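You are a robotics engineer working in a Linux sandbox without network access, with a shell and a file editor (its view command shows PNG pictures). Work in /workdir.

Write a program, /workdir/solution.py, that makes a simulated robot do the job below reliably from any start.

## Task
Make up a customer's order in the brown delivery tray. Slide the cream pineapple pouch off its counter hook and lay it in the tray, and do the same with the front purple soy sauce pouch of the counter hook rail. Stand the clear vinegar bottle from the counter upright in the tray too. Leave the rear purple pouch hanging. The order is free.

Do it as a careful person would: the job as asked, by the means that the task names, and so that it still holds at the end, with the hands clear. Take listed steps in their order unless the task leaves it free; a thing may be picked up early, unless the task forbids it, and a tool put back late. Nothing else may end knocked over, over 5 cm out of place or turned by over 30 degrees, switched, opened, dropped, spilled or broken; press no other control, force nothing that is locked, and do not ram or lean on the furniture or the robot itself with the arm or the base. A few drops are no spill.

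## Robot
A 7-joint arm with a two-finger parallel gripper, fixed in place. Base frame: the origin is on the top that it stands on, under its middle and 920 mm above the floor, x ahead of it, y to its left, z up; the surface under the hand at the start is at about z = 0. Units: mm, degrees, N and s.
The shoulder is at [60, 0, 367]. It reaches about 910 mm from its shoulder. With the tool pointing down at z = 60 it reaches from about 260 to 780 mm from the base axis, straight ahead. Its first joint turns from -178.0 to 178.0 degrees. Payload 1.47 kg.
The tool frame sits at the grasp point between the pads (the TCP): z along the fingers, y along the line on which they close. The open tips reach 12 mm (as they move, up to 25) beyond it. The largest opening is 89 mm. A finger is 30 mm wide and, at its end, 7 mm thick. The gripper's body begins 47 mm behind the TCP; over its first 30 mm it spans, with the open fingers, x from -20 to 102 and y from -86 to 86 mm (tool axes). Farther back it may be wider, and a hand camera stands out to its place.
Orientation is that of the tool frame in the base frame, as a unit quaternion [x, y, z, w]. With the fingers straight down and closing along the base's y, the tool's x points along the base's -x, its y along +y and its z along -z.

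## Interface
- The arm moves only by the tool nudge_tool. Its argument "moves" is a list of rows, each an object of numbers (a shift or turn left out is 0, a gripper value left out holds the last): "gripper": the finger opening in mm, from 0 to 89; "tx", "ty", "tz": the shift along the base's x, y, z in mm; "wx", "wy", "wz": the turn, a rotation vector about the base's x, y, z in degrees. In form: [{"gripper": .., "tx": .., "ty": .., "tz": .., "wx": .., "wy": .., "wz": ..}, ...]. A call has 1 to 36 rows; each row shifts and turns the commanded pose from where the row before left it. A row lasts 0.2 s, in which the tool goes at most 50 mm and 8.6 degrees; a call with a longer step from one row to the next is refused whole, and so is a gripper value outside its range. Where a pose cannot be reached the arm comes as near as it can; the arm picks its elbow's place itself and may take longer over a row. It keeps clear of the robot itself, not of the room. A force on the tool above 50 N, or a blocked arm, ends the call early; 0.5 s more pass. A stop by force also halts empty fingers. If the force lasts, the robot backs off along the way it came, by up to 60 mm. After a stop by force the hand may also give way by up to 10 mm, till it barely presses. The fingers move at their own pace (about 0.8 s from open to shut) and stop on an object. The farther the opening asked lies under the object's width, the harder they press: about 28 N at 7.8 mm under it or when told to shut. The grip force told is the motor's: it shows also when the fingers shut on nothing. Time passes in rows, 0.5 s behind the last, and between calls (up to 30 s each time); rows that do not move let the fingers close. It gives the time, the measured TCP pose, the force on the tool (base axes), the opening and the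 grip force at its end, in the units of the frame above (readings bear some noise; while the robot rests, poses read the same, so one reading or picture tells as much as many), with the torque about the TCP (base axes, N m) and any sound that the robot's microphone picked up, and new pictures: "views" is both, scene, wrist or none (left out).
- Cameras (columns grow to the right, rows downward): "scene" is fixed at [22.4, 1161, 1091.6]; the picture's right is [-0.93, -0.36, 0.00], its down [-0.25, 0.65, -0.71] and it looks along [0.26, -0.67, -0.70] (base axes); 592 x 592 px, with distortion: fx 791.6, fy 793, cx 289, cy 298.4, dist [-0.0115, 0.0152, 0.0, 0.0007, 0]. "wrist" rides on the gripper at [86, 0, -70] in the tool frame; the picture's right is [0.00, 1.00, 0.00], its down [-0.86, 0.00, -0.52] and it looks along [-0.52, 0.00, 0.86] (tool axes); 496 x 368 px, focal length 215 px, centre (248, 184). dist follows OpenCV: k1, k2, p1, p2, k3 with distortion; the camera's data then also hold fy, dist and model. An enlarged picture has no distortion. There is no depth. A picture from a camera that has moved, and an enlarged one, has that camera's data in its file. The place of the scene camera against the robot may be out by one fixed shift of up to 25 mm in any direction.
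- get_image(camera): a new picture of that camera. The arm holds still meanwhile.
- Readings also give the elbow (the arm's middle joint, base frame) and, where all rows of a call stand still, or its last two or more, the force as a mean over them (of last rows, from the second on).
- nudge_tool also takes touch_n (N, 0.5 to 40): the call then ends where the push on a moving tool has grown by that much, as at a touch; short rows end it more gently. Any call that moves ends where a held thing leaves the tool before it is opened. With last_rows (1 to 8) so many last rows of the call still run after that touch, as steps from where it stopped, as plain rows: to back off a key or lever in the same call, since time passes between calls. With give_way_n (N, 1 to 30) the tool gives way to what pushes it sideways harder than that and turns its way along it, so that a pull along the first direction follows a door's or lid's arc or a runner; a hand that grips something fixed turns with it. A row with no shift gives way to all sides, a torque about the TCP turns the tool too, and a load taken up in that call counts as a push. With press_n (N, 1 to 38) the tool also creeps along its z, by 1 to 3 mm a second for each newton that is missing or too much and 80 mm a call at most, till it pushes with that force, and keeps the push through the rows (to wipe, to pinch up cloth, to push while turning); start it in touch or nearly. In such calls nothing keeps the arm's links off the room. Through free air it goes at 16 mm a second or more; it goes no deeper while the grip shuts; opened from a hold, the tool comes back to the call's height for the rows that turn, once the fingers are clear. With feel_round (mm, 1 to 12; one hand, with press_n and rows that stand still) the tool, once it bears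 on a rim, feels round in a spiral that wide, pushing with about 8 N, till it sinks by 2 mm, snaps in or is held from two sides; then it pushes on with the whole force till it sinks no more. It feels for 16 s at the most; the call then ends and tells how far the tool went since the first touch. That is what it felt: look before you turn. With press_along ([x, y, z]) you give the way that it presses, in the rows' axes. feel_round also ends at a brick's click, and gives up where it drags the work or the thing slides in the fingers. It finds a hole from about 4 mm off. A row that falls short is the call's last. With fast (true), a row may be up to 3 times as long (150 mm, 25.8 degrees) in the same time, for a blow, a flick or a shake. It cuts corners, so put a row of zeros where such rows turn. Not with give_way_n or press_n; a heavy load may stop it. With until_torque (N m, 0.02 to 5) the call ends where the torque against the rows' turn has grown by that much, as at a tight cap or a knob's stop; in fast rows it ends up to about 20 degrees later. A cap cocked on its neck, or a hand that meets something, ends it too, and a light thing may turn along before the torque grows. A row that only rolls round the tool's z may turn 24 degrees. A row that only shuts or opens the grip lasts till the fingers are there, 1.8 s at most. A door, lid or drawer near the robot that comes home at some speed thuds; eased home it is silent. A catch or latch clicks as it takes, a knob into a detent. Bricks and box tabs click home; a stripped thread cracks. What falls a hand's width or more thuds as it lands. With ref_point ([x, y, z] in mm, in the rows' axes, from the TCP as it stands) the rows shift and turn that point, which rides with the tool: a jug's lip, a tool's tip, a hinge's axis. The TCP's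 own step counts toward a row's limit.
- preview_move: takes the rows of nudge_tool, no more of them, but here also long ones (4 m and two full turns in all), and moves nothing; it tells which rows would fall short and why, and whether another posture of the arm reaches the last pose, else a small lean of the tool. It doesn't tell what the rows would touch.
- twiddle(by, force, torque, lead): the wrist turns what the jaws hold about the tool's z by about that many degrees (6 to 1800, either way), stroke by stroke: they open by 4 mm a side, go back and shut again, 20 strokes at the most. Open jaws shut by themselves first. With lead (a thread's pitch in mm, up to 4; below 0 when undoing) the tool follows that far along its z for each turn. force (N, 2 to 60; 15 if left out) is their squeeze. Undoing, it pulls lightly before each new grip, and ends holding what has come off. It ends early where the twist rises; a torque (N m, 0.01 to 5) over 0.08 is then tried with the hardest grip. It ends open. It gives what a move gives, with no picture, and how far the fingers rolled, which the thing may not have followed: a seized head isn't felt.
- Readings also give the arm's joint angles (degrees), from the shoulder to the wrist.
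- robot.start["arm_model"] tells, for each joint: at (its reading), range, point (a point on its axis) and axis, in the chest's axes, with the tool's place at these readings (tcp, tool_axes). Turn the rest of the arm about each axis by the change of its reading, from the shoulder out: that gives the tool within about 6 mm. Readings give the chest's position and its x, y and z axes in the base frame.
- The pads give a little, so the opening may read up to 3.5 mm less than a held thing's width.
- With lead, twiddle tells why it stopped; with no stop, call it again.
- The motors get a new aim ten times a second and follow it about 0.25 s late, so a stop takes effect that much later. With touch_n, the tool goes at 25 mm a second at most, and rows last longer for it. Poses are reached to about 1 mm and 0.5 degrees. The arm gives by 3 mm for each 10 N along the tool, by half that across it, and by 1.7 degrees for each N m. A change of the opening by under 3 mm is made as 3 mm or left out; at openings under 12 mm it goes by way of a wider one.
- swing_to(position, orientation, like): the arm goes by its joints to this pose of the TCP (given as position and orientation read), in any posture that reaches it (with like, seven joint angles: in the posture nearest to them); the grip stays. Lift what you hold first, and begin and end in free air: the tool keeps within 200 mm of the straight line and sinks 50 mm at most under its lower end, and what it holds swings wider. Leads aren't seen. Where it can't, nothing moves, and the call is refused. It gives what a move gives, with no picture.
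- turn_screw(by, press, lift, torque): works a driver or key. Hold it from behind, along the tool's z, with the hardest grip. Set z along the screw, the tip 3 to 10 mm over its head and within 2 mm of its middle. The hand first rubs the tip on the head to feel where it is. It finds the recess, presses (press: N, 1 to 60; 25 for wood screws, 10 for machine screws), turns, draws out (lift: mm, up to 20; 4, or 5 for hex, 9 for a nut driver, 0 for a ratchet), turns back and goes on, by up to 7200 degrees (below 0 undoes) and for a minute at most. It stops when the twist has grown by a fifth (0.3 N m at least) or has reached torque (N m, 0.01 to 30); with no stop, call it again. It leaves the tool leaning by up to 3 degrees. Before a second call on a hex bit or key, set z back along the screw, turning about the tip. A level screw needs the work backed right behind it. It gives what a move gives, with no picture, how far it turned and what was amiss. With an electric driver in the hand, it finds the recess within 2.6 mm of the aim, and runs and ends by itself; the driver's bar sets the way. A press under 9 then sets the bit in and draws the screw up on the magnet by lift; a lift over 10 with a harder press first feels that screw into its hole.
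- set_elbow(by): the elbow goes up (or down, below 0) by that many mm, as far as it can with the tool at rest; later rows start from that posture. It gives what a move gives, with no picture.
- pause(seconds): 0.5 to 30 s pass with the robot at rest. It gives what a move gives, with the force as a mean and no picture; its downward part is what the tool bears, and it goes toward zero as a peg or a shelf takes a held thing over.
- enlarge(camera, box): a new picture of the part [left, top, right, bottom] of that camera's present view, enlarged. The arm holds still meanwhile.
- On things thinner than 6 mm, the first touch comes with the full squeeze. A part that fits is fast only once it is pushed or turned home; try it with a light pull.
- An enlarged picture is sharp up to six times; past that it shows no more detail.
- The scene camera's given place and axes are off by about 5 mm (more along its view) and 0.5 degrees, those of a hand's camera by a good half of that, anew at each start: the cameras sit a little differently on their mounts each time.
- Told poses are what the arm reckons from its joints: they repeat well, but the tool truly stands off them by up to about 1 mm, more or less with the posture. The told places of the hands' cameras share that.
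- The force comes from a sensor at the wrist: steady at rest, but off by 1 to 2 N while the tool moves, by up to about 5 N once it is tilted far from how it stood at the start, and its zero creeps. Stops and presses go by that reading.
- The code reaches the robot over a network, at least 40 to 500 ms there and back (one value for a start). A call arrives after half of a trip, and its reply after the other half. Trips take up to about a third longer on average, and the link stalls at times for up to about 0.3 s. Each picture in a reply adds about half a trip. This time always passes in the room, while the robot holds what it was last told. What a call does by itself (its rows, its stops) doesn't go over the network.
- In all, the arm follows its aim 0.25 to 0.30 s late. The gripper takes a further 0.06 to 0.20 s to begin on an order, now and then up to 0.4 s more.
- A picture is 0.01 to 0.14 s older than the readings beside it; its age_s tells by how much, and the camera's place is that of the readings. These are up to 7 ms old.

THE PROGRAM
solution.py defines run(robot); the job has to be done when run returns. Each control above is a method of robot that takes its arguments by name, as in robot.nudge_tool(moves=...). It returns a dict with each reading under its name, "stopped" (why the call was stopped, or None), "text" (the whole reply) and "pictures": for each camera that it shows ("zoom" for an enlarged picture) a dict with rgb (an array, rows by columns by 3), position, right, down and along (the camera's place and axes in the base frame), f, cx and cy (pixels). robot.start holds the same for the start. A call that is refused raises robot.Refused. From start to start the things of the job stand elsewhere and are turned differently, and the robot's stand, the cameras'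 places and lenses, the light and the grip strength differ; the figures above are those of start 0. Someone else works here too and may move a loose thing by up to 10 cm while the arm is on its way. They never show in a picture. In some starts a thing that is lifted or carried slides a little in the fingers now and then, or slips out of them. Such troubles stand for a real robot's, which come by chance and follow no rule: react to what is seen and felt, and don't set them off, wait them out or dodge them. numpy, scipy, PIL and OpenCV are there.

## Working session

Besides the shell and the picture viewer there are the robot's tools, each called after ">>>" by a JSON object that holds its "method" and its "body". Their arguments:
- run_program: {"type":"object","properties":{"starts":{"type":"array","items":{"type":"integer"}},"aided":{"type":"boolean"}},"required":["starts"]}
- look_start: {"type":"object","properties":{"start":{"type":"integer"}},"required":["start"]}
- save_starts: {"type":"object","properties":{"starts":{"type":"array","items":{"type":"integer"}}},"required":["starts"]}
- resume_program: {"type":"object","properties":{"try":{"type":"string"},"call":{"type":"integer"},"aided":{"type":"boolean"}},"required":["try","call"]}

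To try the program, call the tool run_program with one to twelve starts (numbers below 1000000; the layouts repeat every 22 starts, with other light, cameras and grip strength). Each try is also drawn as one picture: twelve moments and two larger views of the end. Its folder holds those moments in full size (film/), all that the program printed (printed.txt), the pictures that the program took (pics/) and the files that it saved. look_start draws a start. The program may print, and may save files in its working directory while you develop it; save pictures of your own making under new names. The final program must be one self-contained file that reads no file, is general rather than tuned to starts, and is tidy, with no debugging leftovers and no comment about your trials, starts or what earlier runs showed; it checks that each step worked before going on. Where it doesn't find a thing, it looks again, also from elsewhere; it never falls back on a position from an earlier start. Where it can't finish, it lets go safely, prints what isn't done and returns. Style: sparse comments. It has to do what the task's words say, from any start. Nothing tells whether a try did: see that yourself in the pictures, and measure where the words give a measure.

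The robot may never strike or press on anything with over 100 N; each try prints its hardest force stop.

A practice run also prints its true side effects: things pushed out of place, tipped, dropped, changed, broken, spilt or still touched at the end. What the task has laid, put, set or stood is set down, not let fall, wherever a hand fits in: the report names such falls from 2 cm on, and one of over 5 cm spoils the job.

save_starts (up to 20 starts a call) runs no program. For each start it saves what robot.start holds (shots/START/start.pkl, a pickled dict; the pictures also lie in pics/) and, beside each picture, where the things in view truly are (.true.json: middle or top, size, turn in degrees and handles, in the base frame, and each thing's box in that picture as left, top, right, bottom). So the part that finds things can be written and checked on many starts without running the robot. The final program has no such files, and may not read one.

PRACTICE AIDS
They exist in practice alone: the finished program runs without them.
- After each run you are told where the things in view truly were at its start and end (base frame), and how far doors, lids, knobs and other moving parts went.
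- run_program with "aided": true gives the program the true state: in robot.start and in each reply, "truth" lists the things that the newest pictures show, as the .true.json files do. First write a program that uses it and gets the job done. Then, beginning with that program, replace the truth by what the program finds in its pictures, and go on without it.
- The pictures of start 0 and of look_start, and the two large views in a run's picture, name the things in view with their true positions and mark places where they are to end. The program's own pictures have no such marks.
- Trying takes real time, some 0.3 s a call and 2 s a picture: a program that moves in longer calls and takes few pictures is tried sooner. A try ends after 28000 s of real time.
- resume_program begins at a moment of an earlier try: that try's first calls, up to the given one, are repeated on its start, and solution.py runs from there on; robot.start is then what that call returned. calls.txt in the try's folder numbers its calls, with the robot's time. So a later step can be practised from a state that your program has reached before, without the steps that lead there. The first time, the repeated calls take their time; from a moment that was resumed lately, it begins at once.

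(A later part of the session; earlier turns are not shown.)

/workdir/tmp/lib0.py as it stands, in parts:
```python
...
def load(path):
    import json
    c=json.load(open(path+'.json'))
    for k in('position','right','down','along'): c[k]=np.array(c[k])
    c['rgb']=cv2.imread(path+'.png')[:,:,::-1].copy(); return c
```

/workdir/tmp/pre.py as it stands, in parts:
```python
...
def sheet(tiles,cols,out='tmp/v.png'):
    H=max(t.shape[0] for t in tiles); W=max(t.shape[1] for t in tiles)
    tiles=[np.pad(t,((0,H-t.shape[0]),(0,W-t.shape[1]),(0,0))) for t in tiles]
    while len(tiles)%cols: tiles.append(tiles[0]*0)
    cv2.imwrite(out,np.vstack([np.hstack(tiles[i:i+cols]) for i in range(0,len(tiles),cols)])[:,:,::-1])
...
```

```bash
cd /workdir && cat src/d_plan.py
```

```text
# ---------------------------------------------------------------- planning

POUCH_OPENING, RELEASE_OPENING, CAP_OPENING = 24.0, 56.0, 60.0
CARRY_HEIGHT = 54.0


class Leg:
    """A straight piece of motion: where it ends for each candidate, and what it has to keep clear of."""

    def __init__(self, ends, opening, obstacles, near=(), load=None, margin=4.0):
        self.ends, self.opening, self.margin = np.asarray(ends), opening, margin
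        self.obstacles, self.near, self.load = obstacles, near, load


class Batch:
    """Candidate motions; those that can't be reached or would hit something drop out."""

    def __init__(self, model, index, q):
        self.model, self.index, self.q = model, index, q
        self.marks = np.zeros((len(q), 0, 7))
        self.spare, self.ease = np.full(len(q), 30.0), np.full(len(q), 25.0)

    def keep(self, which):
        for name in ('index', 'q', 'marks', 'spare', 'ease'):
            setattr(self, name, getattr(self, name)[which])

    def mark(self):
        self.marks = np.concatenate([self.marks, self.q[:, None]], 1)
        return self

    def back_to(self, mark):
        self.q = self.marks[:, mark]
        return self

    def run(self, *legs):
        for leg in legs:
            if not len(self.q):
                break
            shift, spin = difference(self.model.tcp(self.q), leg.ends[self.index])
            steps = int(max(np.linalg.norm(shift, axis=1).max() / 35, np.linalg.norm(spin, axis=1).max() / 0.17)) + 1
            for left in range(steps, 0, -1):
                goal = between(self.model.tcp(self.q), leg.ends[self.index], 1 / left)
                q, reached = self.model.solve(goal, self.q, 3)
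                reached &= np.abs(q - self.q).max(1) < 0.5
                self.q = q
                spare = self.model.clearance(q, leg.opening, leg.obstacles, leg.load, leg.near) - leg.margin
                self.spare, self.ease = np.minimum(self.spare, spare), np.minimum(self.ease, self.model.comfort(q))
                self.keep(reached & (self.spare > 0) & (self.ease > 3))
                if not len(self.q):
                    break
        return self

    def ranked(self, costs, q_now, mark):
        """Order of the candidates, counting tight places and the way from the present posture to a mark."""
        way = np.degrees(np.abs(self.marks[:, mark] - q_now)) @ (1, 1, 1, 1, 0.6, 0.6, 0.3)
        return np.argsort(costs[self.index] + 0.03 * way + 120 / (self.spare + 4) + 100 / (self.ease + 2))


def candidates(model, leg):
    """All postures that reach the leg's ends without a collision."""
    hand = hand_balls(leg.opening)
    free = np.flatnonzero(gap(apply(leg.ends, hand[:, :3]), hand[:, 3], [*leg.obstacles, *leg.near]) > leg.margin)
    if not len(free):
        return Batch(model, free, np.zeros((0, 7)))
    index, q = model.postures(leg.ends[free])
    return Batch(model, free[index], q).run(leg)


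def route(model, start, goal, opening, obstacles, load=None):
    """Postures that lead from start to goal by straight joint moves clear of the obstacles, or None."""
    rng = np.random.default_rng(0)
    ends = np.array([start, goal])
    at_ends = model.clearance(ends, opening, obstacles, load)
    mixed = np.r_[np.zeros(20), np.ones(20), rng.random(60)][:, None]
    seeds = start + (goal - start) * mixed
    aims = model.tcp(seeds)
    aims = shifted(aims, rng.normal(0, 70, (100, 3)) + UP * rng.uniform(0, 250, (100, 1)))
    vias = model.solve(aims, seeds, 5)[0]
    nodes = np.vstack([ends, vias[model.clearance(vias, opening, obstacles, load) > 35]])
    length = np.linalg.norm((nodes[:, None] - nodes) * (1, 1, 1, 1, 0.6, 0.6, 0.3), axis=-1) + 0.15
    cleared = set()
    for _ in range(250):
        distance, before = csgraph.dijkstra(length, indices=0, return_predecessors=True)
        if not np.isfinite(distance[1]):
            break
        path = [1]
        while path[0] != 0:
            path.insert(0, before[path[0]])
        for a, b in zip(path, path[1:]):
            if (a, b) in cleared:
                continue
            qs = np.linspace(nodes[a], nodes[b], int(np.abs(nodes[b] - nodes[a]).max() / 0.035) + 2)
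            away = np.linalg.norm(model.tcp(qs)[:, None, :3, 3] - model.tcp(ends)[:, :3, 3], axis=-1)
            needed = np.minimum(25, (at_ends - 2 + 0.12 * away).min(1))
            if (model.clearance(qs, opening, obstacles, load) < needed).any():
                length[a, b] = length[b, a] = 0
                break
            cleared.add((a, b))
        else:
            return nodes[path[1:]]
    return None


def routed(arm, batch, costs, mark, opening, obstacles, load=None, fits=lambda k: True):
    """Yields the best candidates to whose marked posture a way leads from where the arm is: (number, way)."""
    seen = set()
    for k in batch.ranked(costs, arm.q, mark) if len(batch.q) else ():
        if batch.index[k] not in seen and len(seen) < 25:
            seen.add(batch.index[k])
            way = route(arm.model, arm.q, batch.marks[k, mark], opening, obstacles, load) if fits(k) else None
            if way is not None:
                yield batch.index[k], way


def backed(T, distance):
    return shifted(T, -distance * T[..., :3, 2])


def slide_path(world, name, held):
    """Tool poses that lead the pouch's hole along the wire, up its bent end and well clear of the tip."""
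    root, bend, tip = apply(world.hooks[name], WIRE)
    T = world.hanging[name]
    out, end = unit(bend - root), tip - bend
    hole = apply(T, POUCHES[name]['hole'])
    run = out * ((bend - hole) @ out)
    stations = ((0.4 * run, 2, 0), (run - 25 * out, 2, 0), (run, 2, 14), (run + end / 2, 3, 24),
                (run + end + 12 * unit(end), 5, 24), (run + end + 50 * unit(end), 14, 10))
    return [pose(hole + by + lift * UP, turn(np.cross(out, UP), lean)) @ shifted(T, -hole) @ np.linalg.inv(held)
            for by, lift, lean in stations]


def pouch_approach(world, name, held, twist):
    """Tool poses before and at a grip, turned about the finger tips so that the wrist stays away from the rail."""
    T = world.hanging[name]
    square = T @ np.linalg.inv(held)
    tips = apply(square, (0, 0, tip_reach(0)))
    grip = pose(tips, turn(np.cross(square[:3, 2], T[:3, 0]), twist)) @ pose(-tips) @ square
    return shifted(grip, -70 * square[:3, 2]), grip


def pinch(name, side, pitch, offset, flip):
    """A pouch's pose in the tool when the pads hold its top right next to the hole, or None if they'd miss it."""
    shape = POUCHES[name]
    upright = turn((1, 0, 0), -shape['roll'])
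    z = upright @ (0, -side * np.cos(np.radians(pitch)), -np.sin(np.radians(pitch)))
    beside = upright @ (0, side * np.sin(np.radians(pitch)), -np.cos(np.radians(pitch)))
    pad = np.array([a * z + b * beside for a, b in product(range(-38, 0, 4), range(-14, 15, 4))])
    for past in range(8, 37, 4):
        tips = shape['hole'] + offset * beside + past * z
        if (np.abs(tips + pad) < shape['half']).all(1).mean() > 0.8:
            return np.linalg.inv(pose(tips - tip_reach(0) * z, axes(z, np.array([flip, 0, 0]))))
    return None


def plan_pouch_grip(arm, world, name):
    """Yields pinches on a hanging pouch's top: (way, grip, the poses that slide it off, its pose in the tool)."""
    options, costs = [], []
    for side, pitch, offset, flip in product((-1, 1), range(20, 91, 7), (27, 35), (-1, 1)):
        held = pinch(name, side, pitch, offset, flip)
        for twist in (0, 8, 16, 24, 32) if held is not None else ():
            options.append((held, twist))
            costs.append(0.35 * twist + 0.2 * abs(pitch - 70) + 0.5 * offset)
    befores, grips = np.swapaxes([pouch_approach(world, name, *option) for option in options], 0, 1)
    slides = np.array([slide_path(world, name, held) for held, _ in options])
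    rest, near = world.obstacles(name, 'rear'), world.thing('rear')
    batch = candidates(arm.model, Leg(grips, POUCH_OPENING, rest, near)).mark()
    batch.run(Leg(befores, POUCH_OPENING, rest, near)).mark().run(Leg(grips, POUCH_OPENING, rest, near))
    batch.run(*(Leg(slides[:, k], 2, rest, near, margin=0) for k in range(slides.shape[1])))
    for i, way in routed(arm, batch, np.array(costs), 1, POUCH_OPENING, world.obstacles()):
        yield way, grips[i], slides[i], options[i][0]


def drape(name, held, flat, slope):
    """Tool poses that set a hanging pouch's foot down and then lay it over into the pose `flat`."""
    half = POUCHES[name]['half']
    tool = flat @ np.linalg.inv(held)
    pads = apply(tool, (0, 0, 12))
    along = unit(2 * unit(pads - flat[:3, 3]) - tool[:3, 2])
    hinge = np.cross(along, UP)
    length = (pads - flat[:3, 3]) @ along + 0.96 * np.abs(along @ flat[:3, :3]) @ half
    foot = np.array([*(pads - (length + 5) * along)[:2], TRAY_FLOOR])
    poses = []
    # The hand keeps just outside the pouch's arc: pushed together, its thin top would fold under.
    for lean, bend, rise in ((90, 90, 45), (90, 90, 6), (68, (150 + slope) / 2.6, 6), (45, (78 + slope) / 2, 8), (24, slope, 12), (0, slope, 30)):
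        at = foot + turn(hinge, lean) @ along * length + rise * UP
        poses.append(pose(at, turn(hinge, bend)) @ pose(-pads) @ tool)
    return poses


def withdrawal(T):
    """Where the fingers open wide after laying a pouch, where they are off it, and where they are well clear."""
    return backed(T, 18), backed(T, 75), shifted(backed(T, 75), 50 * UP)


def plan_lay(arm, world, name, held):
    """Yields ways to lay a pouch that is at `held` in the tool: (way, tool poses, the pouch's last pose)."""
    half = POUCHES[name]['half']
    corners = np.array([(0, y * half[1], z * half[2]) for y, z in product((-1, 1), repeat=2)])
    others = [b for other in ('bottle', *POUCHES) if other != name for b in world.thing(other)]
    turns = [turn(UP, yaw) @ turn((0, 1, 0), 90 * face) for yaw, face in product(range(0, 360, 15), (-1, 1))]
    flats = world.tray @ np.array([pose((x, y, TRAY_FLOOR + half[0]), R)
                                   for x, y, R in product(range(-45, 46, 15), range(-165, 166, 15), turns)])
    outline = pouch_balls(name, np.eye(4))
    room = np.minimum(world.in_tray(apply(flats, corners)).min(1), gap(apply(flats, outline[:, :3]), outline[:, 3], others))
    flats, room = flats[room > 10], room[room > 10]
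    if not len(flats):
        raise Trouble('no room in the tray')
    lengthwise = apply(np.linalg.inv(world.tray) @ flats, corners)[..., 1]
    free = [TRAY_HALF[1] + lengthwise.min(1), TRAY_HALF[1] - lengthwise.max(1)]
    if world.bottle is not None and world.in_tray(world.bottle[:3, 3]) > 0:
        free[int(apply(np.linalg.inv(world.tray), world.bottle[:3, 3])[1] > 0)] -= 130
    wish = 200 / np.minimum(room, 35) - 0.12 * np.maximum(*free) * bool(world.hanging)
    order = np.argsort(wish + np.random.default_rng(0).uniform(0, 8, len(wish)))
    everything = world.obstacles(name)
    for best in np.split(order[:1500], (250, 700)):
        options = list(product(best, (50, 65, 80)))
        if not options:
            break
        paths = np.array([drape(name, held, flats[k], slope) for k, slope in options])
        costs = np.array([wish[k] + 0.15 * slope for k, slope in options])
        legs = [Leg(paths[:, k], 2, everything) for k in range(paths.shape[1])]
        loose, clear, away = withdrawal(paths[:, -1])
        batch = candidates(arm.model, Leg(paths[:, -1], POUCH_OPENING, everything)).run(*legs[-2::-1]).mark()
        batch.run(*legs[1:], Leg(loose, POUCH_OPENING, everything),
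                  *(Leg(T, RELEASE_OPENING, everything) for T in (loose, clear, away)))
        for i, way in routed(arm, batch, costs, 0, 2, everything, pouch_balls(name, held)):
            yield way, paths[i], flats[options[i][0]]


def plan_carry(model, world, held, q):
    """Low, level ways for the bottle into the tray as lists of tool poses, the best first."""
    start = model.tcp(q)
    foot = start @ held
    load, everything = bottle_balls(held), world.obstacles('bottle')
    spots = apply(world.tray, [(x, y, TRAY_FLOOR) for x, y in product((-55, 0, 55), range(-172, 173, 43))])
    others = [b for name in POUCHES for b in world.thing(name)]
    spots = spots[gap(spots[:, None] + 12 * UP, BOTTLE_RADIUS + 12, others) > 0]
    wish = -0.06 * np.linalg.norm((spots - model.point[0])[:, :2], axis=1) + 0.08 * spots @ world.rail[:3, 0]
    spots, wish = spots[np.argsort(wish)[:5]], np.sort(wish)[:5]
    pulls = [np.zeros(3)] + [-d * world.rail[:3, :3] @ heading(a) for d in (120, 240) for a in (-50, 0, 50)]
    paths, costs = [], []
    for (spot, cost), pull, lift, yaw in product(zip(spots, wish), pulls, (12, CARRY_HEIGHT), range(-120, 121, 30)):
        def carried(position, height, angle):
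            return pose((*position[:2], height), turn(UP, angle) @ foot[:3, :3]) @ np.linalg.inv(held)

        via = foot[:3, 3] + pull
        paths.append([carried(foot[:3, 3], max(lift, foot[2, 3]), 0), carried(via, lift, 0), carried(via, CARRY_HEIGHT, 0),
                      carried(spot, CARRY_HEIGHT, yaw), carried(spot, TRAY_FLOOR + 8, yaw)])
        length = np.linalg.norm(pull) + np.linalg.norm(spot - via)
        costs.append(cost + 0.01 * length + 0.02 * abs(yaw) + 3 * (lift < CARRY_HEIGHT))
    if not paths:
        return []
    paths, costs = np.array(paths), np.array(costs)
    batch = Batch(model, np.arange(len(paths)), np.tile(q, (len(paths), 1))).mark()
    batch.run(Leg(paths[:, 0], CAP_WIDTH, everything),
              *(Leg(paths[:, k], CAP_WIDTH, everything, load=load) for k in range(1, 5)))
    batch.run(Leg(backed(paths[:, 4], 70), CAP_OPENING, everything))
    return list(paths[batch.index[batch.ranked(costs, q, 0)[:8]]])


def cap_grip(foot, R):
    level = np.hypot(*R[:2, 2])
    return pose(foot + (CAP_MIDDLE + 3 * level) * UP - (9 - 4 * level) * R[:, 2], R)


def plan_bottle_grip(arm, world):
    """Yields grips on the cap, as steep as there is room for, from which the bottle can be carried: (way, grip)."""
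    grips, costs = [], []
    for pitch, yaw, flip in product((90, 75, 60, 45, 30, 15), range(0, 360, 15), (-1, 1)):
        z = heading(yaw) * np.cos(np.radians(pitch)) - UP * np.sin(np.radians(pitch))
        grips.append(cap_grip(world.bottle[:3, 3], axes(z, flip * heading(yaw + 90))))
        costs.append(0.08 * (90 - pitch))
    grips, costs = np.array(grips), np.array(costs)
    rest = world.obstacles('bottle')
    batch = candidates(arm.model, Leg(grips, CAP_OPENING, rest, margin=7)).mark()
    batch.run(Leg(backed(grips, 70), CAP_OPENING, rest, margin=7)).mark().back_to(0)
    batch.run(Leg(shifted(grips, 15 * UP), CAP_WIDTH, rest, margin=7))

    def can_carry(k):
        return plan_carry(arm.model, world, np.linalg.inv(grips[batch.index[k]]) @ world.bottle, batch.marks[k, 0])

    for i, way in routed(arm, batch, costs, 1, CAP_OPENING, world.obstacles(), fits=can_carry):
        yield way, grips[i]


def viewpoints(world, target, distance, *angles):
    """Places at these (azimuth from the rail's front, elevation) about the target."""
    return [target + distance * world.rail[:3, :3] @ turn(UP, -a) @ turn((0, 1, 0), e) @ (-1, 0, 0) for a, e in angles]


def plan_look(arm, obstacles, target, eyes, right):
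    """Yields ways to where the hand camera sees the target above the fingers, from the first eyes in reach."""
    poses, costs = [], []
    for (rank, eye), roll in product(enumerate(eyes), range(0, 360, 20)):
        along = unit(target - eye)
        R = axes(along, turn(along, roll) @ (0.01, 0, 1)) @ turn((1, 0, 0), -14)
        poses.append(pose(eye, R) @ np.linalg.inv(CAMERA_IN_TOOL))
        costs.append(4 * rank - 40 * R[:, 0] @ right)
    batch = candidates(arm.model, Leg(poses, arm.width, obstacles, margin=30)).mark()
    for _, way in routed(arm, batch, np.array(costs), 0, arm.width, obstacles):
        yield way
```

```bash
cd /workdir && cat src/e_arm.py src/f_job.py tmp/dev.py
```

```text
# ---------------------------------------------------------------- moving

def rows_between(A, B, step, spin_step):
    shift, spin = difference(A, B)
    spin = np.degrees(spin)
    n = int(max(np.linalg.norm(shift) / step, np.linalg.norm(spin) / spin_step)) + 1
    return [dict(zip(('tx', 'ty', 'tz', 'wx', 'wy', 'wz'), (np.r_[shift, spin] / n).tolist()))] * n


class Arm:
    def __init__(self, robot):
        self.robot, self.model, self.reading = robot, Model(robot.start), robot.start

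    @property
    def pose(self):
        return pose(self.reading['position'], Rotation.from_quat(self.reading['orientation']).as_matrix())

    @property
    def q(self):
        return np.radians(self.reading['joint angles'])

    @property
    def width(self):
        return self.reading['grip_width']

    def rows(self, poses, step, spin_step):
        return [row for A, B in zip([self.pose, *poses], poses) for row in rows_between(A, B, step, spin_step)]

    def reaches(self, *poses):
        text = self.robot.preview_move(moves=self.rows(poses, 1000, 170))['text']
        if 'fall short' in text: note('PREVIEW', text[:300])  # DEV
        return 'fall short' not in text

    def attempt(self, *poses, step=30.0, spin_step=6.0, **options):
        """Straight moves through the poses. Returns why the arm didn't get there, or None."""
        rows = self.rows(poses, step, spin_step)
        for k in range(0, len(rows), 36):
            self.reading = self.robot.nudge_tool(moves=rows[k:k + 36], **options)
            log(self, 'move')  # DEV
            if self.reading['stopped']:
                return self.reading['stopped']
        shift, spin = difference(self.pose, poses[-1])
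        return 'out of reach' if np.linalg.norm(shift) > 12 or np.linalg.norm(spin) > 0.12 else None

    def move(self, *poses, **options):
        why = self.attempt(*poses, **options)
        if why:
            raise Trouble(f'the arm stopped: {why}')

    def grip(self, opening, wait=0.0):
        self.reading = self.robot.nudge_tool(moves=[{'gripper': float(opening)}])
        if wait:
            self.reading = self.robot.pause(seconds=wait)
        log(self, f'grip {opening}')  # DEV

    def swing(self, way):
        """Joint moves through the postures, in hops short enough to stay on the checked line."""
        for goal in way:
            start = self.q
            hops = int(np.abs((goal - start) * (1, 1, 1, 1, 0.7, 0.7, 0.3)).max() / 0.6) + 1
            for q in np.linspace(start, goal, hops + 1)[1:]:
                T = self.model.tcp(q)
                try:
                    self.reading = self.robot.swing_to(position=T[:3, 3].tolist(), like=np.degrees(q).tolist(),
                                                       orientation=Rotation.from_matrix(T[:3, :3]).as_quat().tolist())
                except self.robot.Refused:
                    note('REFUSED')  # DEV
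                    self.move(*self.model.tcp(np.linspace(self.q, q, 5)[1:]))
                log(self, f'swing dq {np.degrees(np.abs(self.q - q).max()):.1f}')  # DEV
                if self.reading['stopped']:
                    raise Trouble(f'the arm stopped: {self.reading["stopped"]}')


# ---------------------------------------------------------------- the job

class Job:
    def __init__(self, robot):
        self.robot, self.arm, self.world = robot, Arm(robot), World()
        self.gain, self.mount, self.scene_error = None, np.eye(4), np.eye(4)
        self.rear_out = None

    # Looking

    def hand_view(self):
        picture = self.robot.get_image(camera='wrist')['pictures']['wrist']
        view = View(picture, self.gain)
        view.camera = view.camera @ self.mount
        keep(picture, view)  # DEV
        return view

    def scene_view(self):
        view = View(self.robot.get_image(camera='scene')['pictures']['scene'])
        view.camera = self.scene_error @ view.camera
        return view

    def look(self, target, distance, *angles, right=np.zeros(3)):
        """The hand camera's view of the target from the first (azimuth, elevation) that is in reach."""
        eyes = viewpoints(self.world, target, distance, *angles)
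        for way in plan_look(self.arm, self.world.obstacles(), target, eyes, right):
            self.arm.swing(way)
            return self.hand_view()
        raise Trouble('no place to look from')

    def overview(self, attempt=0):
        angles = [(0, 66), (20, 66), (-20, 66), (0, 56)]
        angles = angles[attempt % 4:] + angles[:attempt % 4]
        return self.look(apply(self.world.rail, (-225, 0, 60)), 620, *angles, right=self.world.rail[:3, 1])

    def find_counter(self):
        """The rail and the tray, roughly, from the fixed camera."""
        views = [View(self.robot.start['pictures']['scene'])]
        for _ in range(3):
            (rail, rail_mark), (tray, tray_mark) = find_rail(views), find_tray(views)
            note('coarse', round(rail_mark, 2), round(tray_mark, 2))  # DEV
            if rail_mark > SEEN['rail'] and tray_mark > SEEN['tray']:
                self.world.rail, self.world.tray = rail, tray
                return
            here = self.arm.pose
            self.arm.attempt(shifted(here, 70 * UP - 0.12 * here[:3, 3] * (1, 1, 0)))
            views = [self.scene_view(), self.hand_view()]
        raise Trouble("the hook rail and the tray can't be seen")

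    def survey(self):
        world = self.world
        self.find_counter()
        for attempt in range(4):
            view = self.overview(attempt)
            if attempt == 0:
                self.gain, self.mount = view.gain, mount_error([view, View(self.robot.start['pictures']['wrist'])])
                view.camera = view.camera @ self.mount
            (rail, rail_mark), (tray, tray_mark) = fit_rail(view, world.rail), fit_tray(view, world.tray, 130)
            note('fine', round(rail_mark, 2), round(tray_mark, 2), self.mount[:3, 3])  # DEV
            if rail_mark < SEEN['rail'] or tray_mark < SEEN['tray']:
                continue
            world.rail, world.tray = rail, tray
            scene = self.scene_view()
            seen, mark = fit_tray(scene, tray, 70)
            note('scene tray', round(mark, 2), seen[:3, 3] - tray[:3, 3])  # DEV
            self.scene_error = tray @ np.linalg.inv(seen) @ self.scene_error
            self.find_bottle(view)
            for name in POUCHES:
                found = find_hook(view, rail, name)
                if found:
                    self.hang(name, *found)
            tell(world)  # DEV
            if len(world.hooks) == len(POUCHES) and world.bottle is not None:
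                return
        raise Trouble("the things of the order can't all be seen")

    def hang(self, name, hook, out):
        self.world.hooks[name], self.world.hanging[name] = hook, hook @ on_hook(name, out)
        if name == 'soy':
            self.world.rear = hook @ on_hook(name, out - POUCH_PITCH)

    def find_bottle(self, view, near=None, reach=600):
        cap = find_cap(view, CAP_MIDDLE, apply(self.world.rail, (-200, 0, 0)) if near is None else near, reach)
        if cap is not None:
            self.world.bottle = pose(cap * (1, 1, 0))
        return cap is not None

    def cap_offset(self):
        """How far across its view the hand camera sees the cap from where it should be; None if it isn't there."""
        view, cap = self.hand_view(), apply(self.world.bottle, CAP_MIDDLE * UP)
        pattern, across = cap_pattern(view, cap), view.camera[:3, :2].T
        by, mark = search(lambda by: contrast(pattern, pose(cap + by @ across)), (0, 0), (14, 14))
        note('cap offset', by, round(mark, 2))  # DEV
        return by @ across if mark > 0.3 and np.linalg.norm(by) < 10 else None

    def tray_moved(self):
        view, tray = self.scene_view(), self.world.tray
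        seen, mark = fit_tray(view, tray, 120)
        shift, spin = difference(tray, seen)
        moved = (np.linalg.norm(shift) + TRAY_HALF[1] * np.linalg.norm(spin) > 14
                 and mark > refine(tray_pattern(view, tray, 3, 7), tray, (5, 5, 1))[1] + 0.1)
        note('tray check', shift, round(np.degrees(spin[2]), 1), round(mark, 2), moved)  # DEV
        if moved:
            self.world.tray = seen
        return moved

    def measure_pouch(self, name):
        """The hook from its front, and the pouch's place along it from the side."""
        world = self.world
        hook = world.hooks[name]
        hole = apply(world.hanging[name], POUCHES[name]['hole'])
        out = apply(np.linalg.inv(hook), hole) @ OUTWARD - WIRE[0] @ OUTWARD
        target = hole - 35 * hook[:3, 0] - 30 * UP
        side = -1 if name == 'soy' else 1
        view = self.look(target, 270, (0, 60), (0, 48), (0, 72), (-15, 60), (15, 60))
        front = fit_hook(view, hook, out, (6, 14, 3))
        view = self.look(target, 270, (side * 52, 38), (side * 52, 50), (side * 40, 38), (-side * 45, 45))
        beside = fit_hook(view, hook, out, (6, 14, 3))
        if front is None or beside is None:
            raise Trouble(f"the {name} pouch's hook can't be seen")
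        out, shows = fit_pouch(view, beside, name)
        if not shows:
            raise Trouble(f"the {name} pouch isn't on its hook")
        self.hang(name, front, out + (beside[:3, 3] - front[:3, 3]) @ front[:3, :3] @ OUTWARD)
        tell(world)  # DEV

    # The bottle

    def approach_bottle(self):
        """Brings the open fingers before the cap; returns the grip."""
        arm, world = self.arm, self.world
        for _ in range(4):
            cap = apply(world.bottle, CAP_MIDDLE * UP)
            if not self.find_bottle(self.look(cap, 300, (0, 48), (40, 48), (-40, 48), (0, 35)), cap, 160):
                raise Trouble("the bottle isn't where it was")
            tell(world)  # DEV
            for way, grip in plan_bottle_grip(arm, world):
                arm.swing(way)
                if arm.reaches(grip, shifted(grip, 15 * UP)):
                    break
            else:
                raise Trouble('no free way to the bottle')
            offset = self.cap_offset()
            if offset is not None:
                world.bottle = shifted(world.bottle, offset * (1, 1, 0))
                return shifted(grip, offset * (1, 1, 0))
            note('BOTTLE MOVED')  # DEV
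        raise Trouble("the bottle doesn't stay put")

    def holds_cap(self):
        if abs(self.arm.width - CAP_WIDTH) > 4:
            raise Trouble("the bottle isn't in the fingers")

    def place_bottle(self):
        arm, world = self.arm, self.world
        arm.grip(CAP_OPENING)
        grip = self.approach_bottle()
        arm.move(grip, step=10, touch_n=8)
        arm.grip(0, wait=0.6)
        self.holds_cap()
        held = np.linalg.inv(arm.pose) @ world.bottle
        self.tray_moved()
        for _ in range(3):
            path = next((p for p in plan_carry(arm.model, world, held, arm.q) if arm.reaches(*p)), None)
            if path is None:
                raise Trouble('no free way for the bottle')
            arm.move(path[0], step=10)
            self.holds_cap()
            arm.move(*path[1:-1], step=20, spin_step=4)
            self.holds_cap()
            if not self.tray_moved():
                break
        arm.attempt(shifted(path[-1], 12 * UP), step=5, touch_n=4) or arm.attempt(shifted(path[-1], -16 * UP), step=1.5, touch_n=3)
        self.holds_cap()
        world.bottle = pose((arm.pose @ held)[:3, 3] * (1, 1, 0) + TRAY_FLOOR * UP)
        note('foot', (arm.pose @ held)[:3, 3])  # DEV
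        arm.grip(CAP_OPENING)
        arm.move(backed(arm.pose, 70))
        if self.cap_offset() is None:
            raise Trouble("the bottle doesn't stand")

    # The pouches

    def holds_pouch(self, name):
        if self.arm.width < 0.6:
            raise Trouble(f"the {name} pouch isn't in the fingers")

    def unhook(self, name):
        arm, world = self.arm, self.world
        arm.grip(POUCH_OPENING)
        self.measure_pouch(name)
        for way, grip, slide, held in plan_pouch_grip(arm, world, name):
            arm.swing(way)
            if arm.reaches(grip, *slide):
                break
        else:
            raise Trouble(f'no free way to the {name} pouch')
        arm.move(grip, step=10, touch_n=10)
        arm.grip(0, wait=1.0)
        snap(self.robot, grip[:3, 3], 100)  # DEV
        for T in slide:
            self.holds_pouch(name)
            arm.move(T, step=4, touch_n=10)
        self.holds_pouch(name)
        del world.hanging[name]
        return held

    def lay(self, name, held):
        arm, world = self.arm, self.world
        self.tray_moved()
        for _ in range(3):
            for way, path, flat in plan_lay(arm, world, name, held):
                arm.swing(way)
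                self.holds_pouch(name)
                if arm.reaches(*path[1:], *withdrawal(path[-1])):
                    break
            else:
                raise Trouble(f'no free way to lay the {name} pouch')
            if not self.tray_moved():
                break
        note('flat', flat[:3, 3], azimuth(flat[:3, 2]), flat[2, 0])  # DEV
        arm.move(*path[1:], step=12)
        self.holds_pouch(name)
        snap(self.robot, flat[:3, 3], 150)  # DEV
        loose, clear, away = withdrawal(path[-1])
        arm.grip(POUCH_OPENING)
        arm.move(loose, step=8)
        arm.grip(RELEASE_OPENING)
        arm.move(clear, away, step=10)
        world.lying[name] = flat

    def run(self):
        self.survey()
        self.place_bottle()
        for name in POUCHES:
            self.lay(name, self.unhook(name))
            self.look(self.world.tray[:3, 3], 420, (0, 80), (180, 80), (0, 65))  # DEV
        self.arm.grip(89)
        self.overview()


def run(robot):
    try:
        Job(robot).run()
    except Trouble as trouble:
        print(f'Not done: {trouble}.')
        note('TROUBLE', trouble)  # DEV
        robot.get_image(camera='scene'); robot.get_image(camera='wrist')  # DEV


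np.set_printoptions(precision=1,suppress=True,linewidth=170)
LOG=open('log.txt','w')
def note(*a):
    print(*a,file=LOG,flush=True)
def log(arm,what):
    r=arm.reading
    extra=[l for l in r['text'].split('\n') if l.split(':')[0] not in ('time','position','orientation','ft_force','moment','grip_width','grip_force','joint angles','elbow','chest position','chest axes') and not l.startswith('joints allow') and not l.startswith('mean force')]
    extra=' | '.join(extra)[:400].split('; the commanded')[0]
    note(f"  {r['time']:.1f} {what} p{np.round(r['position']).astype(int).tolist()} F{r['ft_force']} w{r['grip_width']}/{r['grip_force']:.0f} q{np.round(r['joint angles']).astype(int).tolist()}".replace(', ',','),extra)
def dproj(c,P):
    d=np.asarray(P,float)-c['position']; z=d@c['along']
    return np.stack([c['cx']+c['f']*(d@c['right'])/z,c['cy']+c.get('fy',c['f'])*(d@c['down'])/z],-1)
def snap(robot,P,r,cam='scene'):
    c=robot.start['pictures']['scene'] if cam=='scene' else robot.get_image(camera='wrist')['pictures']['wrist']
    u=dproj(c,P); h=c['f']*r/((np.asarray(P)-c['position'])@c['along']); H,W=c['rgb'].shape[:2]
    u=np.clip(u,h,(W-h,H-h))
    rep=robot.enlarge(camera=cam,box=[float(v) for v in (u[0]-h,u[1]-h,u[0]+h,u[1]+h)])
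    if 'truth' in rep: note('    truth',[(t['name'][:3],[int(v) for v in t['centre']],t.get('tilt')) for t in rep['truth'] if 'centre' in t and t['name'][:3] in ('soy','pin','vin')])
    return rep
import pickle
KEPT=[]
def keep(picture,view):
    KEPT.append((picture,view.camera,view.gain)); note('   view',len(KEPT)-1)
    pickle.dump(KEPT,open('views.pkl','wb'))
def tell(w):
    note('  world rail',w.rail[:2,3],round(azimuth(w.rail[:3,0]),1),'tray',w.tray[:2,3],round(azimuth(w.tray[:3,0]),1),'bottle',None if w.bottle is None else w.bottle[:2,3],
         {n:(h[:2,3],round(azimuth(h[:3,0]),1)) for n,h in w.hooks.items()},{n:h[:3,3] for n,h in w.hanging.items()})
```

```bash
cd /workdir && ls runs/015_start13 runs/015_start13/pics runs/015_start13/film; cat runs/015_start13/log.txt | tail -62
```

```text
runs/015_start13:
calls.txt
film
film.png
log.txt
pics
printed.txt
solution.py
views.pkl

runs/015_start13/film:
00_0s.png
01_16s.png
02_24s.png
03_41s.png
04_59s.png
05_70s.png
06_81s.png
07_87s.png
08_105s.png
09_130s.png
10_136s.png
11_158s.png

runs/015_start13/pics:
000_scene.json
000_scene.png
000_wrist.json
000_wrist.png
005_wrist.json
005_wrist.png
006_scene.json
006_scene.png
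010_wrist.json
010_wrist.png
015_wrist.json
015_wrist.png
020_scene.json
020_scene.png
025_scene.json
025_scene.png
031_wrist.json
031_wrist.png
036_wrist.json
036_wrist.png
038_wrist.json
038_wrist.png
048_zoom.json
048_zoom.png
058_scene.json
058_scene.png
064_scene.json
064_scene.png
067_zoom.json
067_zoom.png
076_wrist.json
076_wrist.png
080_wrist.json
080_wrist.png
083_wrist.json
083_wrist.png
090_zoom.json
090_zoom.png
099_scene.json
099_scene.png
104_scene.json
104_scene.png
106_zoom.json
106_zoom.png
113_wrist.json
113_wrist.png
118_wrist.json
118_wrist.png
   view 4
  50.2 swing dq 1.8 p[680,28,423] F[-1.1,-0.5,-1.2] w24.1/0 q[-44,13,47,100,7,46,-155] 
   view 5
  world rail [ 629.9 -197. ] -44.6 tray [394.8  54.5] -44.9 bottle [476.7 214.6] {'soy': (array([819.5,  11.2]), np.float64(-45.1)), 'pineapple': (array([ 614.2, -205.6]), np.float64(-45.1))} {'soy': array([782.8,  58. , 194.2]), 'pineapple': array([ 589.7, -181.1,  216.7])}
  52.2 swing dq 0.6 p[682,55,367] F[-2.1,-1.0,-2.2] w24.1/0 q[-32,17,30,103,41,46,-149] 
  53.9 swing dq 0.3 p[701,51,325] F[-2.9,-1.7,-3.1] w24.1/0 q[-21,21,15,107,75,46,-144] 
  55.3 swing dq 0.5 p[724,4,283] F[-3.3,-1.9,-3.4] w24.1/0 q[-10,25,0,111,109,46,-139] 
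  58.8 move p[772,52,261] F[-3.4,-1.9,-3.2] w24.1/0 q[-5,35,2,100,113,40,-139] 
  61.6 grip 0 p[772,52,261] F[-3.7,-1.3,-3.0] w8.5/28 q[-5,35,2,100,113,40,-139] 
  64.5 move p[741,81,263] F[-2.7,-2.2,-3.5] w8.5/28 q[-6,32,2,104,105,46,-134] 
  67.3 move p[711,110,266] F[-2.4,-2.1,-4.1] w8.5/28 q[-4,26,4,111,111,44,-138] 
  69.5 move p[690,133,267] F[-1.7,-2.1,-3.2] w8.5/28 q[-5,25,6,114,108,48,-125] 
  71.1 move p[680,142,275] F[-2.3,-2.9,-4.7] w8.5/28 q[-6,24,6,115,105,51,-114] 
  73.1 move p[668,155,290] F[-3.1,-2.6,-5.4] w1.5/26 q[-5,20,7,118,106,49,-113] 
  75.7 move p[650,173,318] F[-3.6,-2.0,-5.1] w1.5/25 q[-1,13,9,122,112,41,-126] 
tray check [0.  0.1 0. ] 0.0 0.68 False
  78.2 swing dq 0.3 p[629,284,418] F[-3.1,-2.4,-5.2] w1.5/25 q[8,5,16,116,111,24,-112] 
  79.4 swing dq 0.7 p[439,364,335] F[-2.2,-1.9,-4.2] w1.5/25 q[22,-5,29,133,114,1,-107] 
  81.0 swing dq 1.9 p[382,183,208] F[-2.2,-1.8,-3.6] w4.8/29 q[9,-17,20,163,125,23,-136] 
tray check [-0.1  0.2  0. ] -0.1 0.66 False
flat [447.7 107.6  17. ] 0.09445626864930186 -1.0
  86.8 move p[497,82,43] F[-2.1,-1.7,-2.8] w1.5/24 q[-9,34,6,134,107,40,-152] 
  88.1 grip 24.0 p[497,82,43] F[-2.2,-2.3,-2.5] w24.1/0 q[-9,34,6,135,107,40,-152] 
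  89.3 move p[490,71,54] F[-2.4,-1.7,-2.3] w24.1/0 q[-10,31,5,137,105,41,-152] 
  90.8 grip 56.0 p[490,71,54] F[-2.3,-1.7,-2.3] w55.9/0 q[-10,31,5,137,105,41,-152] 
  93.6 move p[468,36,142] F[-2.4,-1.8,-2.0] w55.9/0 q[-13,11,2,147,89,43,-135] 
  94.6 swing dq 0.2 p[432,60,152] F[-2.0,-1.5,-2.1] w55.9/0 q[-12,4,4,155,92,42,-136] 
  96.3 swing dq 5.2 p[422,116,249] F[-1.6,-1.6,-1.4] w55.9/0 q[-8,-9,7,145,50,57,-136] 
  97.9 swing dq 0.7 p[399,54,334] F[0.0,0.2,0.5] w55.9/0 q[6,-21,0,136,5,70,-134] 
   view 6
  99.3 grip 24.0 p[399,54,334] F[-0.2,0.3,0.4] w24.1/0 q[6,-21,0,136,5,70,-134] 
  101.5 swing dq 2.1 p[504,-150,433] F[-0.6,-0.4,0.2] w24.1/0 q[-18,-17,-2,124,3,54,-120] 
   view 7
  105.2 swing dq 5.2 p[539,-42,401] F[-0.7,0.3,1.3] w24.1/0 q[8,-2,5,114,-41,75,-23] 
   view 8
  world rail [ 629.9 -197. ] -44.6 tray [394.8  54.5] -44.9 bottle [476.7 214.6] {'soy': (array([819.5,  11.2]), np.float64(-45.1)), 'pineapple': (array([ 606.9, -200.2]), np.float64(-45.2))} {'pineapple': array([ 587.2, -180.4,  216.4])}
  108.3 swing dq 2.9 p[615,-133,345] F[0.0,0.6,1.1] w24.1/0 q[0,11,-2,108,-44,57,-30] 
  112.5 move p[597,-154,279] F[0.3,1.0,2.4] w24.1/0 q[-2,13,-4,116,-49,48,-24] 
  115.3 grip 0 p[597,-153,279] F[0.0,1.1,1.4] w1.5/24 q[-2,13,-4,116,-49,48,-24] 
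  118.5 move p[566,-120,287] F[0.6,0.8,-0.3] w1.5/25 q[-6,22,0,95,-17,78,-45] 
  122.3 move p[523,-76,291] F[-0.1,0.3,0.0] w1.5/25 q[-4,13,2,106,-16,76,-41] 
  124.3 move p[506,-58,292] F[-0.4,0.4,-0.8] w1.5/24 q[-6,18,3,99,-8,88,-49] 
  125.5 move p[500,-51,298] F[-0.3,-0.5,-0.3] w1.5/25 q[-8,23,3,91,-3,98,-54] 
  127.3 move p[487,-40,313] F[0.0,0.1,-1.2] w1.5/25 q[-8,19,4,94,-2,98,-53] 
  130.1 move p[465,-18,342] F[0.0,-0.2,0.1] w1.5/25 q[-3,5,6,107,-8,90,-43] 
tray check [0. 0. 0.] 0.0 0.68 False
  133.5 swing dq 1.0 p[341,-105,367] F[0.0,-0.1,0.2] w1.5/25 q[-9,-20,-1,129,-13,89,-52] 
  134.8 swing dq 0.5 p[340,-136,286] F[-0.1,0.3,-0.4] w1.5/25 q[1,-25,-19,146,-18,66,-32] 
  136.1 swing dq 1.0 p[334,-109,207] F[-0.2,-0.4,-0.6] w1.5/25 q[12,-30,-38,162,-25,44,-11] 
tray check [-0.2  0.3  0. ] -0.1 0.66 False
flat [320.7 -19.9  15. ] 120.09445626864931 1.0
  141.7 move p[313,40,45] F[-0.1,1.4,1.8] w1.5/24 q[18,16,0,158,-72,26,81] 
  143.0 grip 24.0 p[313,40,45] F[0.0,1.0,1.2] w24.1/0 q[18,16,0,158,-72,26,81] 
  144.2 move p[311,48,61] F[0.0,0.2,1.0] w24.1/0 q[18,12,2,160,-66,28,76] 
  145.4 grip 56.0 p[311,47,62] F[0.0,0.5,0.8] w55.9/0 q[18,12,2,160,-65,28,76] 
  148.4 move p[307,71,162] F[0.1,0.5,0.4] w55.9/0 q[24,-15,8,165,-32,44,49] 
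  150.4 swing dq 3.0 p[309,135,312] F[-0.3,0.6,-0.4] w55.9/0 q[48,-39,0,156,-29,67,103] 
   view 9
  151.7 grip 89 p[310,135,312] F[-0.3,0.5,-0.6] w88.8/0 q[48,-39,0,156,-29,67,103] 
  154.6 swing dq 0.6 p[350,125,448] F[-0.3,0.9,1.0] w88.8/0 q[52,-35,-10,130,-24,86,0] 
  157.4 swing dq 1.3 p[358,73,568] F[-0.2,0.3,0.5] w88.8/0 q[53,-32,-20,104,-18,105,-105] 
   view 10
```

```bash
cd /workdir && cat tmp/pre.py tmp/m.py tmp/off.py tmp/offall.sh tmp/truthworld.py
```

```text
import pickle,json,time,sys,glob
exec(''.join(open(f).read() for f in ('src/a_geom.py','src/b_model.py','src/c_world.py','src/c2_sight.py','src/d_plan.py','tmp/truthworld.py')))
np.set_printoptions(precision=1,suppress=True,linewidth=170)
def loadpic(path):
    c=json.load(open(path+'.json')); c['rgb']=cv2.imread(path+'.png')[:,:,::-1].copy(); return c
def err(T,truth,half=False):
    E=np.linalg.inv(truth)@T; a=azimuth(E[:3,0])
    if half and abs(a)>90: a=(a+90)%180-90
    return np.array([E[0,3],E[1,3],a])
def shot(s):
    return pickle.load(open(f'shots/{s}/start.pkl','rb')),truth_world(json.load(open(f'shots/{s}/pics/000_scene.true.json'))['things'])
def draw_boxes(im,v,boxes,k,col=(255,0,0)):
    for T,half,r in boxes:
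        P=apply(T,np.array(list(product((-1,1),repeat=3)))*half)
        for a in range(8):
            for b in (1,2,4):
                if not a&b:
                    seg=np.linspace(P[a],P[a|b],30); seg=seg[(seg-v.camera[:3,3])@v.camera[:3,2]>20]
                    if len(seg)>1: cv2.polylines(im,[(((v.project(seg)+0.5)*k-0.5)*16).astype(np.int32)],False,col,1,cv2.LINE_AA,4)
def big(pic,k): return cv2.resize(pic['rgb'],None,fx=k,fy=k,interpolation=cv2.INTER_CUBIC)
def sheet(tiles,cols,out='tmp/v.png'):
    H=max(t.shape[0] for t in tiles); W=max(t.shape[1] for t in tiles)
    tiles=[np.pad(t,((0,H-t.shape[0]),(0,W-t.shape[1]),(0,0))) for t in tiles]
    while len(tiles)%cols: tiles.append(tiles[0]*0)
    cv2.imwrite(out,np.vstack([np.hstack(tiles[i:i+cols]) for i in range(0,len(tiles),cols)])[:,:,::-1])
def paint(pic,v,keys=('rail','tray','cap','soy','pineapple')):
    out=np.repeat(pic['rgb'].mean(2,keepdims=True)*0.35,3,2)
    for k in keys:
        c=dict(rail=(0,255,0),tray=(60,120,255),cap=(255,255,0),soy=(255,0,255),pineapple=(255,60,0),cream=(0,255,255),wire=(255,255,255))[k]
        m=v.maps[k][...,None]; out=out*(1-m)+m*c
    return out.astype(np.uint8)
def looks(s):
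    pics,truth,first=pickle.load(open(f'runs/013_start{s}/looks.pkl','rb')); return pics,shot(s)[1],first
LS=(0,4,13,15,17,19,26,33)
import sys,cv2,numpy as np
out=sys.argv[1]; cols=int(sys.argv[2]); h=int(sys.argv[3]); fs=sys.argv[4:]
ims=[]
for f in fs:
    im=cv2.imread(f); s=h/im.shape[0]; im=cv2.resize(im,None,fx=s,fy=s,interpolation=cv2.INTER_AREA if s<1 else cv2.INTER_CUBIC)
    im=im[:h]; cv2.putText(im,f.split('/')[-1][:-4],(3,16),0,0.5,(0,0,255),1); ims.append(im)
rows=[np.hstack([cv2.copyMakeBorder(i,0,h-i.shape[0],0,0,0) for i in ims[k:k+cols]]) for k in range(0,len(ims),cols)]
W=max(r.shape[1] for r in rows)
cv2.imwrite(out,np.vstack([cv2.copyMakeBorder(r,0,0,0,W-r.shape[1],0) for r in rows]))
exec(open('tmp/pre.py').read())
class Fake:
    def __init__(s,st): s.model=Model(st); s.q=np.radians(st['joint angles']); s.width=89; s.ease=99; s.hops=0
    def swing(s,way): s.q=way[-1]; s.hops+=len(way)
    def move(s,*poses):
        for T in poses:
            A=s.model.tcp(s.q); sh,sp=difference(A,T); n=int(max(np.linalg.norm(sh)/12,np.linalg.norm(sp)/0.1))+1
            for k in range(1,n+1):
                s.q=s.model.solve(between(A,T,k/n)[None],s.q[None],3)[0][0]; s.ease=min(s.ease,s.model.comfort(s.q))
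def look(a,w,t,d,*ang,right=np.zeros(3)):
    a.swing(next(plan_look(a,w.obstacles(),t,viewpoints(w,t,d,*ang),right)))
import os
ORDER=[dict(b='bottle',s='soy',p='pineapple')[c] for c in os.environ.get('ORDER','bsp')]
def job(s,seed):
    st,w=shot(s); a=Fake(st); rng=np.random.default_rng(seed); out=[]; stage='over'; t0=time.process_time()
    if seed:
        for k in w.hooks:
            E=pose((*rng.normal(0,2,2),0)); w.hooks[k]=E@w.hooks[k]; w.hanging[k]=E@w.hanging[k]
        w.tray=w.tray@level_poses(rng.normal(0,(3,3,0.3))); w.rail=w.rail@level_poses(rng.normal(0,(3,3,0.3)))
    try:
        look(a,w,apply(w.rail,(-225,0,60)),620,(0,66),(20,66),(-20,66),(0,56),right=w.rail[:3,1]); a.width=60; stage='caplook'
        for n in ORDER:
          if n=='bottle':
            a.width=60; a.ease=99
            look(a,w,apply(w.bottle,CAP_MIDDLE*UP),300,(0,48),(40,48),(-40,48),(0,35)); stage='bottle'
            way,g=next(plan_bottle_grip(a,w)); a.swing(way); a.move(g); held=np.linalg.inv(g)@w.bottle; stage='carry'
            p=plan_carry(a.model,w,held,a.q)[0]; a.move(*p,backed(p[-1],70)); w.bottle=pose((p[-1]@held)[:3,3]-8*UP)
            out.append(f'| pitch {np.degrees(np.arcsin(-g[2,2])):.0f} spot {apply(np.linalg.inv(w.tray),w.bottle[:3,3])[:2].round()} e{a.ease:.0f}')
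          else:
            a.ease=99; a.width=24; hole=apply(w.hanging[n],POUCHES[n]['hole']); t=hole-35*w.rail[:3,0]-30*UP; side=-1 if n=='soy' else 1; stage=n+' look'
            look(a,w,t,270,(0,60),(0,48),(0,72),(-15,60),(15,60)); look(a,w,t,270,(side*52,38),(side*52,50),(side*40,38),(-side*45,45)); stage=n+' grip'
            way,g,sl,held=next(plan_pouch_grip(a,w,n)); a.swing(way); a.move(g,*sl); del w.hanging[n]; e=a.ease; a.ease=99; stage=n+' lay'
            t1=time.process_time(); way,p,flat=next(plan_lay(a,w,n,held)); a.swing(way); a.move(*p[1:],*withdrawal(p[-1])); w.lying[n]=flat
            F=np.linalg.inv(w.tray)@flat
            out.append(f'| {n[:3]} e{e:.0f} lay {F[:2,3].round()} {azimuth(F[:3,2]):.0f} sl{np.degrees(np.arcsin(-p[-1][2,2])):.0f} e{a.ease:.0f} {time.process_time()-t1:.1f}s')
    except (StopIteration,IndexError,Trouble) as e: out.append('FAIL '+stage+' '+str(e))
    print(s,*out,a.hops,f'{time.process_time()-t0:.0f}s',flush=True)
if __name__=='__main__':
    for s in sys.argv[2:]: job(int(s),int(sys.argv[1]))
#!/bin/bash
cd /workdir; export OMP_NUM_THREADS=1 OPENBLAS_NUM_THREADS=1
python3 tmp/off.py ${1:-0} $(seq 0 2 21) > tmp/o1.txt 2>&1 & python3 tmp/off.py ${1:-0} $(seq 1 2 21) > tmp/o2.txt 2>&1; wait; sort -n tmp/o1.txt tmp/o2.txt
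def truth_world(things):
    T={t['name']:t for t in things if 'centre' in t}
    pa=T['pineapple pouch']; yaw=round((pa['yaw']+89)/45)*45
    R=turn(UP,yaw); w=World()
    F=pose(np.array(pa['centre'])*(1,1,0)-R@(544,290,0),R); w.F=F
    w.rail=F@pose((584,307.5,0)); w.tray=F@pose((240,320,0))
    w.bottle=pose(np.array(T['vinegar bottle']['centre'])*(1,1,0))
    for n,y,x in (('soy',590,508),('pineapple',290,544)):
        w.hooks[n]=F@pose((572,y,0)); w.hanging[n]=w.hooks[n]@on_hook(n,572-x)
    w.rear=w.hooks['soy']@on_hook('soy',29)
    return w
```

```bash
cd /workdir && P=runs/015_start13/pics; python3 tmp/m.py tmp/v.png 3 420 $P/048_zoom.png $P/067_zoom.png $P/076_wrist.png $P/090_zoom.png $P/106_zoom.png $P/113_wrist.png; cat runs/015_start13/printed.txt
```

```text
(no output)
```

View /workdir/tmp/v.png

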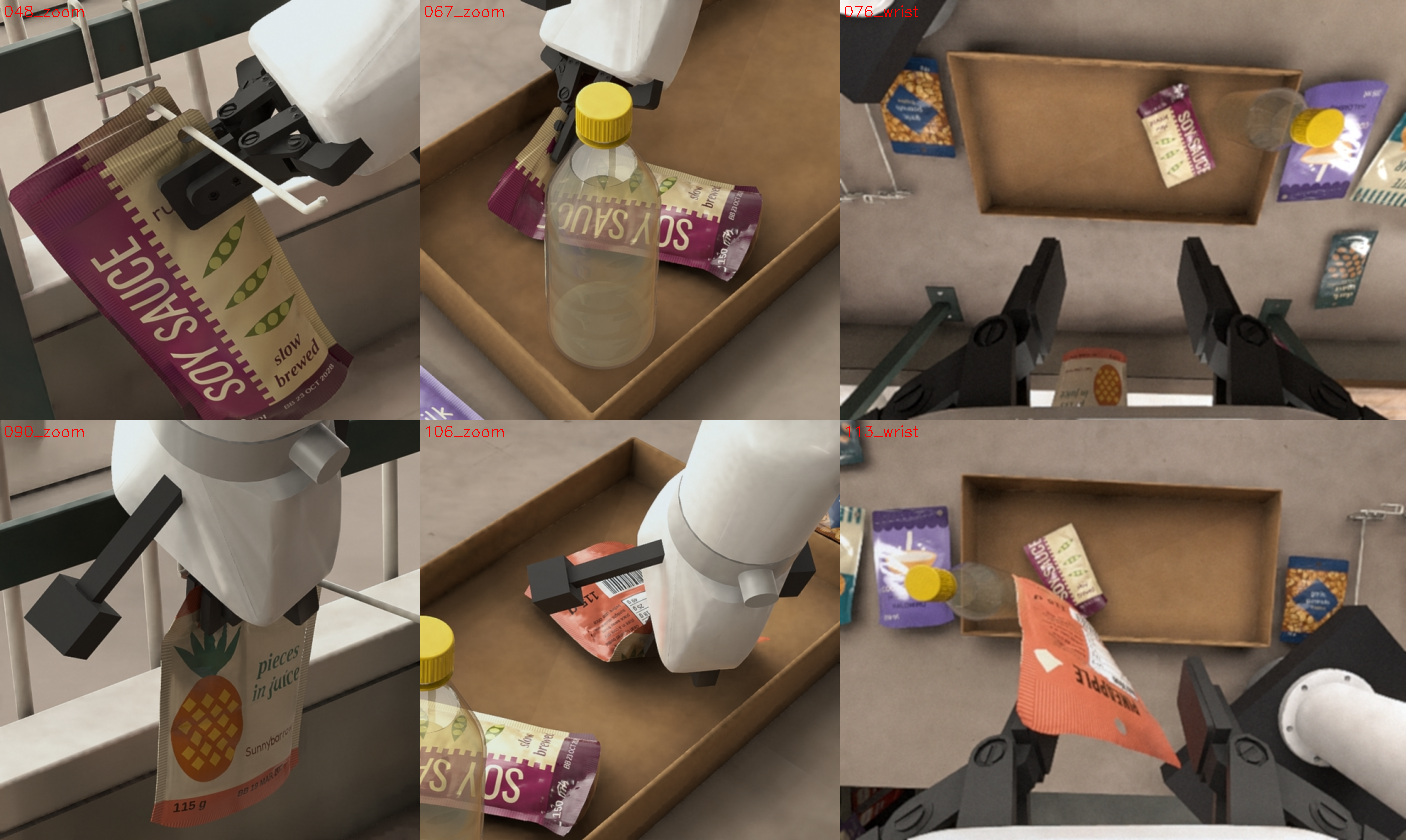

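```bash
cd /workdir && ls runs/015_start0/pics runs/015_start63/pics | grep wrist.png | tr '\n' ' '; python3 - <<'E'
exec(open('tmp/pre.py').read())
tiles=[]
for s in (0,4,13,17,46,54,63):
    K=pickle.load(open(f'runs/015_start{s}/views.pkl','rb'))
    for k in (6,-2):
        tiles.append(K[k][0]['rgb'][:260,40:456])
sheet(tiles,4)
E
```

```text
000_wrist.png 002_wrist.png 008_wrist.png 017_wrist.png 033_wrist.png 041_wrist.png 045_wrist.png 084_wrist.png 087_wrist.png 090_wrist.png 119_wrist.png 123_wrist.png 000_wrist.png 002_wrist.png 008_wrist.png 014_wrist.png 030_wrist.png 036_wrist.png 040_wrist.png 078_wrist.png 082_wrist.png 085_wrist.png 117_wrist.png 121_wrist.png 
```

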